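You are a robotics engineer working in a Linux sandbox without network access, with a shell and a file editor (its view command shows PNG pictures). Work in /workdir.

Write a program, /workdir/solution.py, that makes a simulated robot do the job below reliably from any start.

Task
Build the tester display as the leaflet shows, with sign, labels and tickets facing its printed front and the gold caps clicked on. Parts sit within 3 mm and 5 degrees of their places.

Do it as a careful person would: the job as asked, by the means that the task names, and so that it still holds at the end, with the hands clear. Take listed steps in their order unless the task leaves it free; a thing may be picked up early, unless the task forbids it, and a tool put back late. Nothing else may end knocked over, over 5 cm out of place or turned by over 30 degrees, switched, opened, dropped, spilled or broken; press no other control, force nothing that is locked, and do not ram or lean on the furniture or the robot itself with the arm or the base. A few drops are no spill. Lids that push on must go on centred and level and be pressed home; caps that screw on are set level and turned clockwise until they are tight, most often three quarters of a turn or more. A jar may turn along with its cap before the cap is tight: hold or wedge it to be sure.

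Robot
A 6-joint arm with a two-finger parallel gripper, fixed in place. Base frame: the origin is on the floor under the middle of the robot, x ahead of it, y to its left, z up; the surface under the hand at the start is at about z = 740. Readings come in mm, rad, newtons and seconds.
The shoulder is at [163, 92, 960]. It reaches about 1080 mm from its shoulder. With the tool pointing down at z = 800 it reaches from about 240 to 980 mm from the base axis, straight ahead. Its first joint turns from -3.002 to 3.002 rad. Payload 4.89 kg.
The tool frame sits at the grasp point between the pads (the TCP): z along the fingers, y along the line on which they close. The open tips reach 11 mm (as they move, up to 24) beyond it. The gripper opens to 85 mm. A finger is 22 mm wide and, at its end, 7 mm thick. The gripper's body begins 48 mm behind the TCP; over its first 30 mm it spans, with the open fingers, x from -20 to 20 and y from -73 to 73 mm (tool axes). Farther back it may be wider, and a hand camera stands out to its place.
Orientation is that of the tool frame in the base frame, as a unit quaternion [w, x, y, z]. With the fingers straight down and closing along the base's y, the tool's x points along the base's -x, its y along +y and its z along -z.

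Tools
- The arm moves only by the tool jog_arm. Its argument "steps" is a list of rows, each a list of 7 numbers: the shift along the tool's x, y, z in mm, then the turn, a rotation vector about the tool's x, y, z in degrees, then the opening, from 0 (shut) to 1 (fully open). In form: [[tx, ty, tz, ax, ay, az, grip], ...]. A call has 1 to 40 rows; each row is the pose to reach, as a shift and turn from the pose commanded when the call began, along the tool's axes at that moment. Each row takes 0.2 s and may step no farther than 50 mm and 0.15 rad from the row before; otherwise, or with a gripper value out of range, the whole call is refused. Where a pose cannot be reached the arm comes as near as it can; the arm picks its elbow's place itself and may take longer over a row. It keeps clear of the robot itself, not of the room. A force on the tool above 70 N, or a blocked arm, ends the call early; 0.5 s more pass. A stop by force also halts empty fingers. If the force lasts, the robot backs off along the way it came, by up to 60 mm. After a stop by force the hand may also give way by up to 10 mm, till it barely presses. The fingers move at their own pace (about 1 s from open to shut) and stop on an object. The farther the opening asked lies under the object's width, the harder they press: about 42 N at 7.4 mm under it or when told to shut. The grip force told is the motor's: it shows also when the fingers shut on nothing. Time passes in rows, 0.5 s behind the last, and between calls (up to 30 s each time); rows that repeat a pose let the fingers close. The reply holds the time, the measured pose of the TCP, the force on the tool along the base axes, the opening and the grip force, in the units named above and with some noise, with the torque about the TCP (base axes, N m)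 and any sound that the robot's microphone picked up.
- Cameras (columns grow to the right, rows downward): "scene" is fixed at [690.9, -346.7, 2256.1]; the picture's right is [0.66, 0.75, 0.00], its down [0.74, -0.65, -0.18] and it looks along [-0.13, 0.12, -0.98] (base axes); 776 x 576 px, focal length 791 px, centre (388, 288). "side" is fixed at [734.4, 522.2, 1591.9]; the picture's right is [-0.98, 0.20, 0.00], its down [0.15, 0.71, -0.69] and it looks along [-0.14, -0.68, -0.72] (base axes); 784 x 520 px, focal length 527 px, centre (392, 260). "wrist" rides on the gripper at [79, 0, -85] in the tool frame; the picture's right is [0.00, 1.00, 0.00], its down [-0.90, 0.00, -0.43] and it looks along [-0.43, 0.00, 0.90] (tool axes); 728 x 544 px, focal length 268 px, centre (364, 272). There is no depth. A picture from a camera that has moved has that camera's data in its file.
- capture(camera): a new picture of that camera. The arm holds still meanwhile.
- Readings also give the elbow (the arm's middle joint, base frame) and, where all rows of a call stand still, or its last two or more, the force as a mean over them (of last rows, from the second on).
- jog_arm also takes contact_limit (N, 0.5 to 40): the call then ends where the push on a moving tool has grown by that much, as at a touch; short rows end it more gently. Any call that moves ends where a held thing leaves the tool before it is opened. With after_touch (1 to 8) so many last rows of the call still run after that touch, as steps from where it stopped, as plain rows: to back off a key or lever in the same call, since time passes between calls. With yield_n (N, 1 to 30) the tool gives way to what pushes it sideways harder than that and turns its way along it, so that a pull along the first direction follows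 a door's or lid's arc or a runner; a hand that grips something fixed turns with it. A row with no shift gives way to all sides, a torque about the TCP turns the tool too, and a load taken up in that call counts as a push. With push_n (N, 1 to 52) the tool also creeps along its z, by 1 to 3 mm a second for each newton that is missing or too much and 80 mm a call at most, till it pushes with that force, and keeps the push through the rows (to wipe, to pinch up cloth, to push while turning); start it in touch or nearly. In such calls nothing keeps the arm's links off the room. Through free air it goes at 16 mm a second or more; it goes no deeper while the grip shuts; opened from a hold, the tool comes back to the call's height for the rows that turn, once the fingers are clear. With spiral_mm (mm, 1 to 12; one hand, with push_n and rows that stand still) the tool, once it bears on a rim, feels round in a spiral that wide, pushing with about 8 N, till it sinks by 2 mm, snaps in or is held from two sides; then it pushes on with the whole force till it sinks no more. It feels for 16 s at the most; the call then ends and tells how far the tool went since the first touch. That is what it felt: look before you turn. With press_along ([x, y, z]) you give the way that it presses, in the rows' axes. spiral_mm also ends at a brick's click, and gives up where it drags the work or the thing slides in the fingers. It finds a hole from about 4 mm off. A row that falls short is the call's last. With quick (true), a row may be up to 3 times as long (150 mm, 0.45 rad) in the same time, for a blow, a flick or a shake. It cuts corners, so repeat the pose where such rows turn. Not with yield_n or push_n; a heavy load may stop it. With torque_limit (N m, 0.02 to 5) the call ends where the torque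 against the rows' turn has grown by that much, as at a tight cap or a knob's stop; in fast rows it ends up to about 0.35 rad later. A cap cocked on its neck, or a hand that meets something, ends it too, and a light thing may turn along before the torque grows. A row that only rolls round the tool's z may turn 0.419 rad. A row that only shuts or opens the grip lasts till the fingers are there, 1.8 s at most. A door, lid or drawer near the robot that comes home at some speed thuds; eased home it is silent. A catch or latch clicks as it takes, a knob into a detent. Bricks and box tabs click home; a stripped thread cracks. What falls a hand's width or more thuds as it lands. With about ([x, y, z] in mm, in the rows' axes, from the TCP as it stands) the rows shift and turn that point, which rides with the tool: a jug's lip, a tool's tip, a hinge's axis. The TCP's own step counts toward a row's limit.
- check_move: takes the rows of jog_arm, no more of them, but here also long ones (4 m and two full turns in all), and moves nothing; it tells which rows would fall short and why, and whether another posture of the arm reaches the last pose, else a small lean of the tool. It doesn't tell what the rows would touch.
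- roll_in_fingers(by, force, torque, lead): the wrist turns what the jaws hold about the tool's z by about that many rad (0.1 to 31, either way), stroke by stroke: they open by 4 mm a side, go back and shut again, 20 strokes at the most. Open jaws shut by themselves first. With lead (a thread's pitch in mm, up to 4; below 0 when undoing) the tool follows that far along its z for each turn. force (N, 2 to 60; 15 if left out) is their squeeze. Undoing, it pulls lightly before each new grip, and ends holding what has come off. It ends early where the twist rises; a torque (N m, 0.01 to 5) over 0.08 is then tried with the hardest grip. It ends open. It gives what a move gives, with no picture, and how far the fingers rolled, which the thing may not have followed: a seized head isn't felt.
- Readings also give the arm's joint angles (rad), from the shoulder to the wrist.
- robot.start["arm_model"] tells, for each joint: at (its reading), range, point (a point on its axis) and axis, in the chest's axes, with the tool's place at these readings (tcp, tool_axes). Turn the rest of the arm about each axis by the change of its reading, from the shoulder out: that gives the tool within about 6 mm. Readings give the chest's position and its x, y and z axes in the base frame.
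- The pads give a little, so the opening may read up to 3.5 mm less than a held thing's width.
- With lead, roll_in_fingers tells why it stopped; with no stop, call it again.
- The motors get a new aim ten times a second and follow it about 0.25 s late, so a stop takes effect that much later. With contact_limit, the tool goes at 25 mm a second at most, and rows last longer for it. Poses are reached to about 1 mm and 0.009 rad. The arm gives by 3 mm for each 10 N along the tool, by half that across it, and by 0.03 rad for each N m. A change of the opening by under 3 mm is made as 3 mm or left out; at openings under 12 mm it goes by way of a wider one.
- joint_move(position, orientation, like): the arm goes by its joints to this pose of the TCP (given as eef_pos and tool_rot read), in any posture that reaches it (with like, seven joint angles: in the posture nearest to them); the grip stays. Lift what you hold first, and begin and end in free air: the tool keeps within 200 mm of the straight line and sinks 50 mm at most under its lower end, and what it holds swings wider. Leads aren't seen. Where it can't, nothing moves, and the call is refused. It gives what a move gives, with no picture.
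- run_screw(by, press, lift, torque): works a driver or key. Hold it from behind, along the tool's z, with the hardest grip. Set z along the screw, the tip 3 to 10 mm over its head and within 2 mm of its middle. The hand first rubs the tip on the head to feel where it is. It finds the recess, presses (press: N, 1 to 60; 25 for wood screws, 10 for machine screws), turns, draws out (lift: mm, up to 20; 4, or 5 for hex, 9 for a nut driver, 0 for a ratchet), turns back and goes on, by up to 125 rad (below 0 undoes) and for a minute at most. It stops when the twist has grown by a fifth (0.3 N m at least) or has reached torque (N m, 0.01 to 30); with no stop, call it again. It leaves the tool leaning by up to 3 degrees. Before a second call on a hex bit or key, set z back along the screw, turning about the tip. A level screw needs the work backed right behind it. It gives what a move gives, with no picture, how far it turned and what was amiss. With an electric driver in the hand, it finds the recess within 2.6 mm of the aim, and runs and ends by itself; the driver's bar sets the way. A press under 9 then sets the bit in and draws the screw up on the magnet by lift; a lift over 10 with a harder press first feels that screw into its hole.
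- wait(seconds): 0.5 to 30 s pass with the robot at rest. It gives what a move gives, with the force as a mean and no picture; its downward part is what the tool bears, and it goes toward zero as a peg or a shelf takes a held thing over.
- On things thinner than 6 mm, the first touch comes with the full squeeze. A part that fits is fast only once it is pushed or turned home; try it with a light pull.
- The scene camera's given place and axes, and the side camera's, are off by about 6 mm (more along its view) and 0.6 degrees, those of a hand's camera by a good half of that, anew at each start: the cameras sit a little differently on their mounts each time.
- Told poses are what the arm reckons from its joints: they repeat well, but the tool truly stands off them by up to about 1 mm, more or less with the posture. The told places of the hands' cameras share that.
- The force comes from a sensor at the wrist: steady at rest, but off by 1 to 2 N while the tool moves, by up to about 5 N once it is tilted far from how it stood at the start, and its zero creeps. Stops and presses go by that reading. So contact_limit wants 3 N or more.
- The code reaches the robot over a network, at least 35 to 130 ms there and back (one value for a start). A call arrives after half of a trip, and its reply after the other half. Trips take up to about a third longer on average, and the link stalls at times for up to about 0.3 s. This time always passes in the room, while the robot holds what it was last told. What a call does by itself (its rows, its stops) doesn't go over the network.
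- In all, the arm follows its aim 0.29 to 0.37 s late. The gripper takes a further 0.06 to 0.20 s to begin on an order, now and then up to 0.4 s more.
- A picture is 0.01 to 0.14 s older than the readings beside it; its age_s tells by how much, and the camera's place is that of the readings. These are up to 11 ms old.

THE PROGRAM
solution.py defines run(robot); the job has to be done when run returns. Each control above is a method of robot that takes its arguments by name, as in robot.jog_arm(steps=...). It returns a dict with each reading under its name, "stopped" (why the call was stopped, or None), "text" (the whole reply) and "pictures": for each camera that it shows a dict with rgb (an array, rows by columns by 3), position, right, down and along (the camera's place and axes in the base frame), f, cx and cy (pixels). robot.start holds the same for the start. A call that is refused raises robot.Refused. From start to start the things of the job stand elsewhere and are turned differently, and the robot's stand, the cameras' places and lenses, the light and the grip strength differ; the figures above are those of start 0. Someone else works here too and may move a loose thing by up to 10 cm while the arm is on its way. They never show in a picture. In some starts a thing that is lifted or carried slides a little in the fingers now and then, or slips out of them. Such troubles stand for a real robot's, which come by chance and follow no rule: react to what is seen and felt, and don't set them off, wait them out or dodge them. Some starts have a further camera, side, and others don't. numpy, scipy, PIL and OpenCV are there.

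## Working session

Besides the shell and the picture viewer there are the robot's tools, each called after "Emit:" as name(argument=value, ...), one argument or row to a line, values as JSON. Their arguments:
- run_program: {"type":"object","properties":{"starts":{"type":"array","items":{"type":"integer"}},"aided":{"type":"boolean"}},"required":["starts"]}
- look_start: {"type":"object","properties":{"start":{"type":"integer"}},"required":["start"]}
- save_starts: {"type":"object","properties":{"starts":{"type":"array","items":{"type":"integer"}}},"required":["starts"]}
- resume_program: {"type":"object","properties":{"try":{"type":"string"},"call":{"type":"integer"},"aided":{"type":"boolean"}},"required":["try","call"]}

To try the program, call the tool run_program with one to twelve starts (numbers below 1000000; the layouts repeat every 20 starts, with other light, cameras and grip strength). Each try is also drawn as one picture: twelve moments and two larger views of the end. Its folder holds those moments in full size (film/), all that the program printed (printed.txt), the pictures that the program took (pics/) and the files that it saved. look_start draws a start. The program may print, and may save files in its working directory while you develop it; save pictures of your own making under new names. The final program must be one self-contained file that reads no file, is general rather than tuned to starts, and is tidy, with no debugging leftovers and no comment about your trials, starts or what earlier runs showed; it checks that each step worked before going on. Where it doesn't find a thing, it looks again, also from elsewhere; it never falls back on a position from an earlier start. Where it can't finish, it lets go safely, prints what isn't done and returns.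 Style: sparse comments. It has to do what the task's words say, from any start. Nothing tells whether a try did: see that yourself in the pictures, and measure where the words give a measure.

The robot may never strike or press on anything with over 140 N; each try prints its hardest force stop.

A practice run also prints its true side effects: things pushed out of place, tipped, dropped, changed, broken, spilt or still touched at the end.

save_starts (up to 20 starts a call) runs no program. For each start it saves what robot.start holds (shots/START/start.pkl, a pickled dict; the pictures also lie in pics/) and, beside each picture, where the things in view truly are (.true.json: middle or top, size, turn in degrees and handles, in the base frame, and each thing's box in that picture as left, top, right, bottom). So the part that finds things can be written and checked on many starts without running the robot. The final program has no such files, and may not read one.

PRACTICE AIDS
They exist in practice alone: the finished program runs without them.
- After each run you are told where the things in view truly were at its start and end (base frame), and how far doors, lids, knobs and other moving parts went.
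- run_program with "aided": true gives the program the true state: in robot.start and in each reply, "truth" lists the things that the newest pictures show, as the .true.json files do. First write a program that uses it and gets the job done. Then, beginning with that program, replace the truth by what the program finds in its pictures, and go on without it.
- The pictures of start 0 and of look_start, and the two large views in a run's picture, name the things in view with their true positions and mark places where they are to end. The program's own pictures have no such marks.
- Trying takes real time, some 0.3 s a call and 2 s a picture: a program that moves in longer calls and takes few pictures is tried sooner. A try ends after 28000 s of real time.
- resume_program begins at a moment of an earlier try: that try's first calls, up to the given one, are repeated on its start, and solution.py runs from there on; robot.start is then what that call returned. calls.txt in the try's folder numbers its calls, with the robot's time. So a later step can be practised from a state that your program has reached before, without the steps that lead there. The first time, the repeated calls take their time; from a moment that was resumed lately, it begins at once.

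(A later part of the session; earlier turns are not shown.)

```bash
cd /workdir && wc -l dev/p*.py dev/tail.py && cat dev/build.sh && cat dev/p1*.py dev/p2*.py
```

```text
   233 dev/p1.py
   194 dev/p2.py
   445 dev/p3.py
   168 dev/p4.py
   366 dev/p5.py
   590 dev/p6.py
    24 dev/plans.py
   105 dev/tail.py
  2125 total
#!/bin/bash
# build.sh [clean | statefile]
cd /workdir
if [ "$1" = clean ]; then cat dev/p[1-9].py | grep -v '#dbg$' > solution.py
else cat dev/p[1-9].py dev/tail.py > solution.py
  if [ -n "$1" ]; then echo "RESUME = '$(realpath $1)'" >> solution.py; else echo "RESUME = None" >> solution.py; fi
fi
python3 -m py_compile solution.py && wc -l solution.py
"""Builds the tester display from the kit on the mat, step by step as its leaflet shows.

Lengths are in mm and angles in degrees. Poses are 4 x 4 matrices. A part's frame sits in
the middle of its foot, with x to the right, y to the back and z up.
"""
import contextlib
import functools
import itertools
from dataclasses import dataclass

import cv2
import numpy as np
from scipy.ndimage import gaussian_filter1d, label, maximum_filter
from scipy.optimize import least_squares
from scipy.spatial.transform import Rotation

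inv = np.linalg.inv
norm = np.linalg.norm
UP = np.array([0.0, 0.0, 1.0])


class Trouble(Exception):
    """A step went wrong; it may be worth another attempt."""


# ---------------------------------------------------------------- geometry

def frame(rotation=np.eye(3), origin=(0, 0, 0)):
    pose = np.eye(4)
    pose[:3, :3], pose[:3, 3] = rotation, origin
    return pose


def shift(x=0.0, y=0.0, z=0.0):
    return frame(origin=(x, y, z))


def turn(x=0.0, y=0.0, z=0.0):
    return frame(Rotation.from_rotvec([x, y, z], degrees=True).as_matrix())


def twist(six):
    return shift(*six[:3]) @ turn(*six[3:])


def untwist(pose):
    return np.r_[pose[:3, 3], Rotation.from_matrix(pose[:3, :3]).as_rotvec(degrees=True)]


def apply(pose, points):
    return np.asarray(points, float) @ pose[:3, :3].T + pose[:3, 3]


def unit(vector):
    return vector / np.maximum(norm(vector, axis=-1, keepdims=True), 1e-9)


def wrap(angle, period=360.0):
    return (angle + period / 2) % period - period / 2


def heading(pose):
    return np.degrees(np.arctan2(pose[1, 0], pose[0, 0]))


def tilt(pose):
    return np.degrees(np.arccos(np.clip(pose[2, 2], -1, 1)))


def slant(tool):
    """How far a tool pose, or each of many, is from pointing straight down."""
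    return np.degrees(np.arccos(np.clip(-tool[..., 2, 2], -1, 1)))


def standing(origin, yaw):
    return shift(*origin) @ turn(z=yaw)


def raised(pose, height):
    return shift(z=height) @ pose


def pointing_down(yaw=0.0, lean=0.0):
    """Tool turn; at yaw 0 the camera is in front, and lean tips the hand to the camera's side."""
    return turn(z=yaw) @ frame([[0, -1, 0], [-1, 0, 0], [0, 0, -1]]) @ turn(y=-lean)


class Solid:
    """A box, or an upright cylinder, between two corners."""

    def __init__(self, low, high, round_=False, pose=np.eye(4)):
        low, high = np.minimum(low, high), np.maximum(low, high)
        self.half, self.round = (high - low) / 2, round_
        self.pose = pose @ shift(*(low + high) / 2)

    def at(self, pose, grow=0.0):
        return Solid(-self.half - grow, self.half + grow, self.round, pose @ self.pose)

    def local(self, points):
        return (points - self.pose[:3, 3]) @ self.pose[:3, :3]

    def distance(self, points):
        q = np.abs(self.local(points))
        if self.round:
            q = np.stack([np.hypot(q[:, 0], q[:, 1]), q[:, 2]], 1) - self.half[1:]
        else:
            q = q - self.half
        return norm(np.maximum(q, 0), axis=1) + np.minimum(q.max(1), 0)

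    def hides(self, eye, points):
        start = self.local(eye)
        way = self.local(points) - start
        way[np.abs(way) < 1e-9] = 1e-9
        a, b = (-self.half - start) / way, (self.half - start) / way
        enter, leave = np.minimum(a, b), np.maximum(a, b)
        if self.round:
            square = (way[:, :2] ** 2).sum(1)
            middle = -way[:, :2] @ start[:2] / square
            chord = middle ** 2 - (start[:2] @ start[:2] - self.half[0] ** 2) / square
            chord = np.sign(chord) * np.sqrt(np.abs(chord))
            enter[:, :2], leave[:, :2] = (middle - chord)[:, None], (middle + chord)[:, None]
        return np.maximum(enter.max(1), 0) < np.minimum(leave.min(1), 1)

    def surface(self, spacing):
        axes = [np.linspace(-h, h, int(np.ceil(2 * h / spacing)) + 1) for h in self.half]
        grid = np.stack(np.meshgrid(*axes), -1).reshape(-1, 3)
        grid = grid[(np.abs(grid) > self.half - 1e-6).any(1)]
        if self.round:
            grid[:, :2] = unit(grid[:, :2]) * np.abs(grid[:, :2]).max(1, keepdims=True)
        return apply(self.pose, grid)


def block(width, depth, bottom, top, x=0.0, y=0.0):
    return Solid((x - width / 2, y - depth / 2, bottom), (x + width / 2, y + depth / 2, top))


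def drum(radius, bottom, top):
    return Solid((-radius, -radius, bottom), (radius, radius, top), True)


# Edge samples are rows of: point, tangent, the normals of the two faces that meet there.

def line(a, b, first, second=None, spacing=None):
    a, b = np.array(a, float), np.array(b, float)
    length = norm(b - a)
    end = min(1.5, length / 4)
    count = max(2, int(length / spacing)) if spacing else int(7 + 1.4 * np.sqrt(length))
    along = np.linspace(end, length - end, count)[:, None]
    rest = np.r_[unit(b - a), first, first if second is None else second]
    return np.hstack([a + along * unit(b - a), np.tile(rest, (len(along), 1))])


def loop(corners, normal=UP, spacing=2.5):
    return np.vstack([line(a, b, normal, spacing=spacing)
                      for a, b in zip(corners, np.roll(corners, -1, 0))])


def rectangle(width, depth, z, x=0.0, y=0.0, hole=False, spacing=2.5):
    corners = [(x + a * width / 2, y + b * depth / 2, z)
               for a, b in ((-1, -1), (1, -1), (1, 1), (-1, 1))]
    return loop(corners[::-1] if hole else corners, spacing=spacing)


def circle(radius, z, x=0.0, y=0.0, hole=False, face=UP, count=40):
    angle = np.arange(count) * 2 * np.pi / count
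    out = np.c_[np.cos(angle), np.sin(angle), 0 * angle]
    flat = np.tile(face, (count, 1))
    return np.hstack([radius * out + (x, y, z), np.cross(UP, out) * (-1 if hole else 1),
                      flat, flat if hole else out])


def prism(corners, across):
    """Edges of a polygon that is drawn out to both sides by the vector across."""
    corners, across = np.array(corners, float), np.array(across, float)
    following = np.roll(corners, -1, 0)
    sense = np.sign(np.cross(corners, following).sum(0) @ across)
    outward = sense * unit(np.cross(following - corners, across))
    edges = []
    for i, (a, b) in enumerate(zip(corners, following)):
        edges += [line(a + s * across, b + s * across, outward[i], s * unit(across)) for s in (-1, 1)]
        edges.append(line(a - across, a + across, outward[i], outward[i - 1]))
    return np.vstack(edges)


class Shape:
    """A part's solids and edges. With bright, its face is brighter than what borders it."""

    def __init__(self, solids, edges, bright=False, dome=None):
        self.solids, self.edges, self.bright, self.dome = solids, np.vstack(edges), bright, dome
        self.bulk = solids + ([drum(dome[1], dome[0], sum(dome))] if dome else [])
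        self.height = max(s.pose[2, 3] + s.half[2] for s in self.bulk)
        self.skin = np.vstack([s.surface(6) for s in self.bulk])
        self.middle = self.height / 2 * UP
        self.radius = norm(self.skin - self.middle, axis=1).max()

    def distance(self, points):
        distances = [solid.distance(points) for solid in self.solids]
        if self.dome:
            distances.append(norm(points - self.dome[0] * UP, axis=1) - self.dome[1])
        return np.min(distances, axis=0)

    def patches(self, count, rng):
        """Points spread evenly over its surface, and their normals."""
        points = rng.uniform(self.skin.min(0) - 1, self.skin.max(0) + 1, (60 * count, 3))
        points = points[np.abs(self.distance(points)) < 0.6][:count]
        slopes = [self.distance(points + 0.1 * way) - self.distance(points) for way in np.eye(3)]
        return points, unit(np.stack(slopes, 1))

    def outline(self, eye):
        """Points and tangents of the edges that show from eye."""
        sight = unit(eye - self.edges[:, :3])
        facing = np.maximum((sight * self.edges[:, 6:9]).sum(1), (sight * self.edges[:, 9:]).sum(1))
        found = [self.edges[facing > 0.02, :6]]
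        off_axis = norm(eye[:2])
        for solid in self.solids:
            if solid.round and off_axis > 1.3 * solid.half[0]:
                for side in (-1, 1):
                    angle = np.arctan2(eye[1], eye[0]) + side * np.arccos(solid.half[0] / off_axis)
                    point = solid.pose[:3, 3] + solid.half[0] * np.r_[np.cos(angle), np.sin(angle), 0]
                    found.append(line(point - solid.half * UP, point + solid.half * UP, UP)[:, :6])
        if self.dome:
            centre, radius = self.dome[0] * UP, self.dome[1]
            sight, sine = unit(eye - centre), radius / norm(eye - centre)
            side = unit(np.cross(sight, (1.0, 0.01, 0.0)))
            rim = circle(radius * np.sqrt(1 - sine ** 2), radius * sine)[:, :6].reshape(-1, 2, 3)
            rim = (rim @ [side, np.cross(sight, side), sight]).reshape(-1, 6)
            found.append(rim[rim[:, 2] > 0] + np.r_[centre, 0, 0, 0])
        found = np.vstack(found)
        for solid in self.solids:
            found = found[~solid.at(np.eye(4), -0.4).hides(eye, found[:, :3])]
        return found[:, :3], found[:, 3:]


# ---------------------------------------------------------------- the kit and the leaflet

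TABLE_Z = 740.0
MAT_SIZE, MAT_THICKNESS = (866.0, 320.0), 9.0
BASE_THICKNESS, LEAFLET_WIDTH, WALL_Y = 26.0, 420.0, 485.0
POST_X, POST_Y, SUPPORT_X, SHELF_Y, POT_Y, TICKET_Y = 107.5, 71.0, 118.0, 21.0, -41.0, -78.0
POT_XS, TESTER_XS = (-96.0, -32.0, 32.0, 96.0), (-81.0, -27.0, 27.0, 81.0)
POST_TOP, GROOVE, SHOULDER, SHELF_TOP = 210.0, 60.0, 66.0, 18.0
LABEL_HALF_ANGLE, LABEL_HEIGHTS = 52.0, np.arange(19.0, 56.0, 1.5)


class Plate(Shape):
    """A white board with slots (x, y, width, depth) and round wells (x, y, radius) in its top."""

    def __init__(self, size, bottom, top, slots, wells):
        self.size, self.slots, self.wells = size, slots, wells
        edges = [rectangle(*size, top, spacing=5)]
        edges += [rectangle(w, d, top, x, y, hole=True) for x, y, w, d in slots]
        edges += [circle(r, top, x, y, hole=True, count=28) for x, y, r in wells]
        super().__init__([block(*size, bottom, top)], edges, bright=True)

    def drawing(self, cell):
        x, y = grid_of(np.array(self.size) / 2 + 9, cell / 3)
        shade = np.where((np.abs(x) < self.size[0] / 2) & (np.abs(y) < self.size[1] / 2), 1.0, 0.55)
        for cx, cy, width, depth in self.slots:
            shade[(np.abs(x - cx) < width / 2) & (np.abs(y - cy) < depth / 2)] = 0.3
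        for cx, cy, radius in self.wells:
            shade[np.hypot(x - cx, y - cy) < radius] = 0.8
        return cv2.resize(shade.astype(np.float32), None, fx=1 / 3, fy=1 / 3,
                          interpolation=cv2.INTER_AREA)


def grid_of(half, cell):
    return np.meshgrid(*[np.arange(-(h // cell), h // cell + 1) * cell for h in half])


def post_shape():
    middle = POST_TOP / 2
    edges = prism([(-10, -9, middle), (10, -9, middle), (10, 9, middle), (-10, 9, middle)],
                  (0, 0, middle))
    edges = edges[(edges[:, 0] < 9.9) | (np.abs(edges[:, 1]) > 3.9) | (edges[:, 2] < middle)]
    mouth = [(10, -3.9, POST_TOP), (4, -3.9, POST_TOP), (4, 3.9, POST_TOP), (10, 3.9, POST_TOP)]
    return Shape([block(20, 18, 0, POST_TOP), drum(3.1, POST_TOP, POST_TOP + 9)],
                 [edges] + [line(a, b, UP) for a, b in zip(mouth, mouth[1:])])


def stepped(width, shoulder, upper_width, top):
    half = [(width / 2, 0), (width / 2, shoulder), (upper_width / 2, shoulder), (upper_width / 2, top)]
    return half + [(-a, z) for a, z in half[::-1]]


def spots(xs, ys, zs):
    return np.array(list(itertools.product(xs, ys, zs)), float)


@dataclass(eq=False)
class Kind:
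    shape: Shape
    core: np.ndarray            # points well inside it, to find it by its colour
    widths: dict                # tool yaw in its frame: width between the pads
    grips: list                 # x and height of the grip's middle, and how far the tips go beyond
    margins: tuple = (14, 12)   # how much wider the fingers open to take it and to leave it
    rack: tuple = None          # width, depth and height of its share of the rack that it comes in
    squeeze: float = 10         # how far under its width the fingers are sent
    spins: tuple = (0,)         # the turns in which it fits its place
    leans: tuple = (0, 10, -10, 15, 20, -20, 25, -25, 30, -30, 35, -35, 40, -40)
    pinches: tuple = ()         # heights and widths at which to take it when it has fallen
    twins: tuple = ((0, 0),)    # flips and turns after which only its marks tell the difference

    @property
    def round(self):
        return self.shape.solids[0].round

    def twin(self, flip, spin):
        body = POST_TOP if self is POST else self.shape.height
        return shift(z=body / 2) @ turn(y=flip) @ turn(z=spin) @ shift(z=-body / 2)


def all_round(width):
    return dict.fromkeys(ANY_WAY, width)


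ANY_WAY = tuple(range(-180, 180, 10))
BASE = Plate((272.4, 182.3), -BASE_THICKNESS, 0,
             [(s * POST_X, POST_Y, 20.5, 18.3) for s in (-1, 1)]
             + [(s * SUPPORT_X, SHELF_Y, 8.4, 58.3) for s in (-1, 1)]
             + [(x, TICKET_Y, 40.8, 3.5) for x in POT_XS[:3]], [(x, POT_Y, 21.8) for x in POT_XS])
MAT = Shape([block(*MAT_SIZE, -MAT_THICKNESS, 0)], [rectangle(*MAT_SIZE, 0, hole=True, spacing=10)],
            bright=True)
RACK_FLOOR = 4.0

POST_WIDTHS = {0: 20, 180: 20, 90: 18, -90: 18}
POST = Kind(post_shape(), spots([0], [0], range(40, 205, 20)), POST_WIDTHS, [(0, 194, 15)],
            rack=(64, 46, 22), pinches=[(height, POST_WIDTHS) for height in (185, 160, 130)],
            twins=tuple(itertools.product((0, 180), (0, 180, 90, -90))))
SIGN = Kind(Shape([block(206, 3, 0, 58), block(184, 3, 58, 88)],
                  [prism([(a, 0, z) for a, z in stepped(205.6, 58, 183.6, 88)], (0, 1.5, 0)),
                   loop([(-90, -1.5, 2), (90, -1.5, 2), (90, -1.5, 86), (-90, -1.5, 86)],
                        (0, -1, 0), None)]),
            spots([-84, -36, 0, 40, 84], [0], [20, 76]), {90: 3, -90: 3},
            [(x, 70, 15) for x in (0, 15, -15, 25, -25, 35, -35)], (18, 14), rack=(236, 36, 17),
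            twins=((0, 0), (0, 180)))
CAP = Kind(Shape([drum(12.4, 0, 12)], [circle(12.4, 0, face=-UP), circle(12.4, 12, face=-UP)],
                 dome=(10.9, 12.5)),
           spots([-6, 0, 6], [-6, 0, 6], [11]), all_round(24.8), [(0, 8, 6), (0, 9, 3.5), (0, 10, 2.5)],
           spins=ANY_WAY, leans=(0, 10, -10, 20, -20, 30, -30), pinches=[(10, all_round(24.8))])
SUPPORT = Kind(Shape([block(8, 58, 0, SHOULDER), block(8, 28, SHOULDER, 84)],
                     [prism([(0, a, z) for a, z in stepped(57.8, 65.6, 28, 83.6)], (4, 0, 0))]),
               spots([0], [-22, 0, 22], [25, 42, 60]), {0: 8, 180: 8}, [(0, 66, 15)],
               rack=(64, 82, 15), spins=(0, 180),
               pinches=[(55, {0: 8, 180: 8}), (76, {90: 28, -90: 28}), (45, {90: 58, -90: 58})])
SHELF = Kind(Plate((268.1, 56.2), 0, SHELF_TOP, [(s * SUPPORT_X, 0, 8.9, 28.9) for s in (-1, 1)],
                   [(x, 0, 15.9) for x in TESTER_XS]),
             None, {0: 31, 180: 31}, [(0, 14, 3.5)], (16, 12), spins=(0, 180), leans=(0, 6, 9))
TESTER = Kind(Shape([drum(14.9, 2, 67), drum(10.4, 72, 86.5)],
                    [circle(10.4, 86.5), circle(14.9, 1.5, face=-UP)]),
              np.vstack([spots([-5, 5], [-5, 5], [68, 80]), spots([-8, 8], [0], [8])]),
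              all_round(30), [(0, 60, 8)], (12, 8),
              pinches=[(54, all_round(30)), (32, all_round(30)), (80, all_round(20.8))])
POT = Kind(Shape([drum(20.6, 1, 24), drum(21.2, 24, 34.7), drum(20, 34.7, 36)],
                 [circle(20, 36), circle(21.2, 34.7), circle(20.3, 0.3, face=-UP)]),
           np.vstack([circle(16, 30, count=10)[:, :3], circle(16, 8, count=6)[:, :3]]),
           all_round(42), [(0, 28, 8)], (12, 8), squeeze=3, pinches=[(20, all_round(42))],
           twins=((0, 0), (180, 0)))
CUP = Kind(Shape([drum(20.9, 0, 45)],
                 [circle(20.9, 45), circle(19.6, 45, hole=True), circle(20.9, 0, face=-UP)]),
           np.vstack([circle(15, 45, count=10)[:, :3], circle(7, 45, count=4)[:, :3]]),
           all_round(41.8), [(0, 34, 10)], (12, 8), spins=ANY_WAY, pinches=[(24, all_round(41.8))],
           twins=((0, 0), (180, 0)))
TICKET = Kind(Shape([block(40, 3, 0, 27.8)],
                    [prism([(-19.9, 0, 0), (19.9, 0, 0), (19.9, 0, 27.7), (-19.9, 0, 27.7)],
                           (0, 1.5, 0))]),
              spots([-16, -8, 0, 8, 16], [0], [24]), {0: 40, 180: 40}, [(0, 20, 6)], (12, 8),
              rack=(84, 36, 11), squeeze=3, pinches=[(23, {0: 40, 180: 40})],
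              twins=tuple(itertools.product((0, 180), (0, 180))))

# Hue, its tolerance, and the range of saturation.
COLOURS = {"mat": (211, 25, 0.10, 0.42), "wood": (26, 9, 0.40, 0.90), "sign": (156, 20, 0.22, 1),
           "gold": (42, 8, 0.45, 1), "pink": (340, 18, 0.33, 1), "teal": (179, 14, 0.36, 1),
           "orange": (28, 9, 0.62, 1), "purple": (268, 20, 0.30, 1), "green": (118, 26, 0.20, 1),
           "blue": (220, 12, 0.45, 1), "brown": (18, 9, 0.28, 0.85), "steel": (0, 999, -1, 0.16),
           "white": (0, 999, -1, 0.09)}


@dataclass(eq=False)
class Part:
    """A part, its place on the base, how deep it sinks in there, and the parts that take it."""
    name: str
    kind: Kind
    colour: str
    place: np.ndarray
    depth: float
    hosts: tuple = ()
    pose: np.ndarray = None     # None while it isn't known where it is
    home: np.ndarray = None     # where it stood in its rack
    last_seen: np.ndarray = None
    doubted: bool = False
    done: bool = False
    clicked: bool = False
    flaw: str = None

    @property
    def colours(self):
        return (self.colour, "white") if self.kind is SIGN else (self.colour,)

    @property
    def fallen(self):
        return tilt(self.pose) > 20

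    def solids(self):
        return [solid.at(self.pose) for solid in self.kind.shape.bulk]


def leaflet():
    """The parts in the order of the leaflet's steps 2 to 9; step 1 is the base."""
    sides = (("left", -1), ("right", 1))
    post_foot = support_foot = -18.0
    post_top, shelf_foot = post_foot + POST_TOP, support_foot + SHOULDER
    posts = [Part(f"{side} post", POST, "wood", standing((s * POST_X, POST_Y, post_foot), 90 + 90 * s),
                  -post_foot) for side, s in sides]
    sign = Part("sign", SIGN, "sign", shift(0, POST_Y, post_top - GROOVE), GROOVE, posts)
    caps = [Part(f"{side} cap", CAP, "gold", shift(s * POST_X, POST_Y, post_top), 9, [post])
            for (side, s), post in zip(sides, posts)]
    supports = [Part(f"{side} support", SUPPORT, "wood", shift(s * SUPPORT_X, SHELF_Y, support_foot),
                     -support_foot) for side, s in sides]
    shelf = Part("shelf", SHELF, "white", shift(0, SHELF_Y, shelf_foot), 20, supports)
    testers = [Part(f"{colour} tester", TESTER, colour, shift(x, SHELF_Y, shelf_foot + SHELF_TOP - 12),
                    12, [shelf]) for colour, x in zip(("pink", "teal", "orange", "purple"), TESTER_XS)]
    creams = list(zip(("green", "blue", "brown"), POT_XS))
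    pots = [Part(f"{colour} pot", POT, colour, shift(x, POT_Y, -8), 8) for colour, x in creams]
    cup = Part("steel cup", CUP, "steel", shift(POT_XS[3], POT_Y, -8), 8)
    tickets = [Part(f"{colour} ticket", TICKET, colour, shift(x, TICKET_Y, -8), 8) for colour, x in creams]
    return [*posts, sign, *caps, *supports, shelf, *testers, *pots, cup, *tickets]
```

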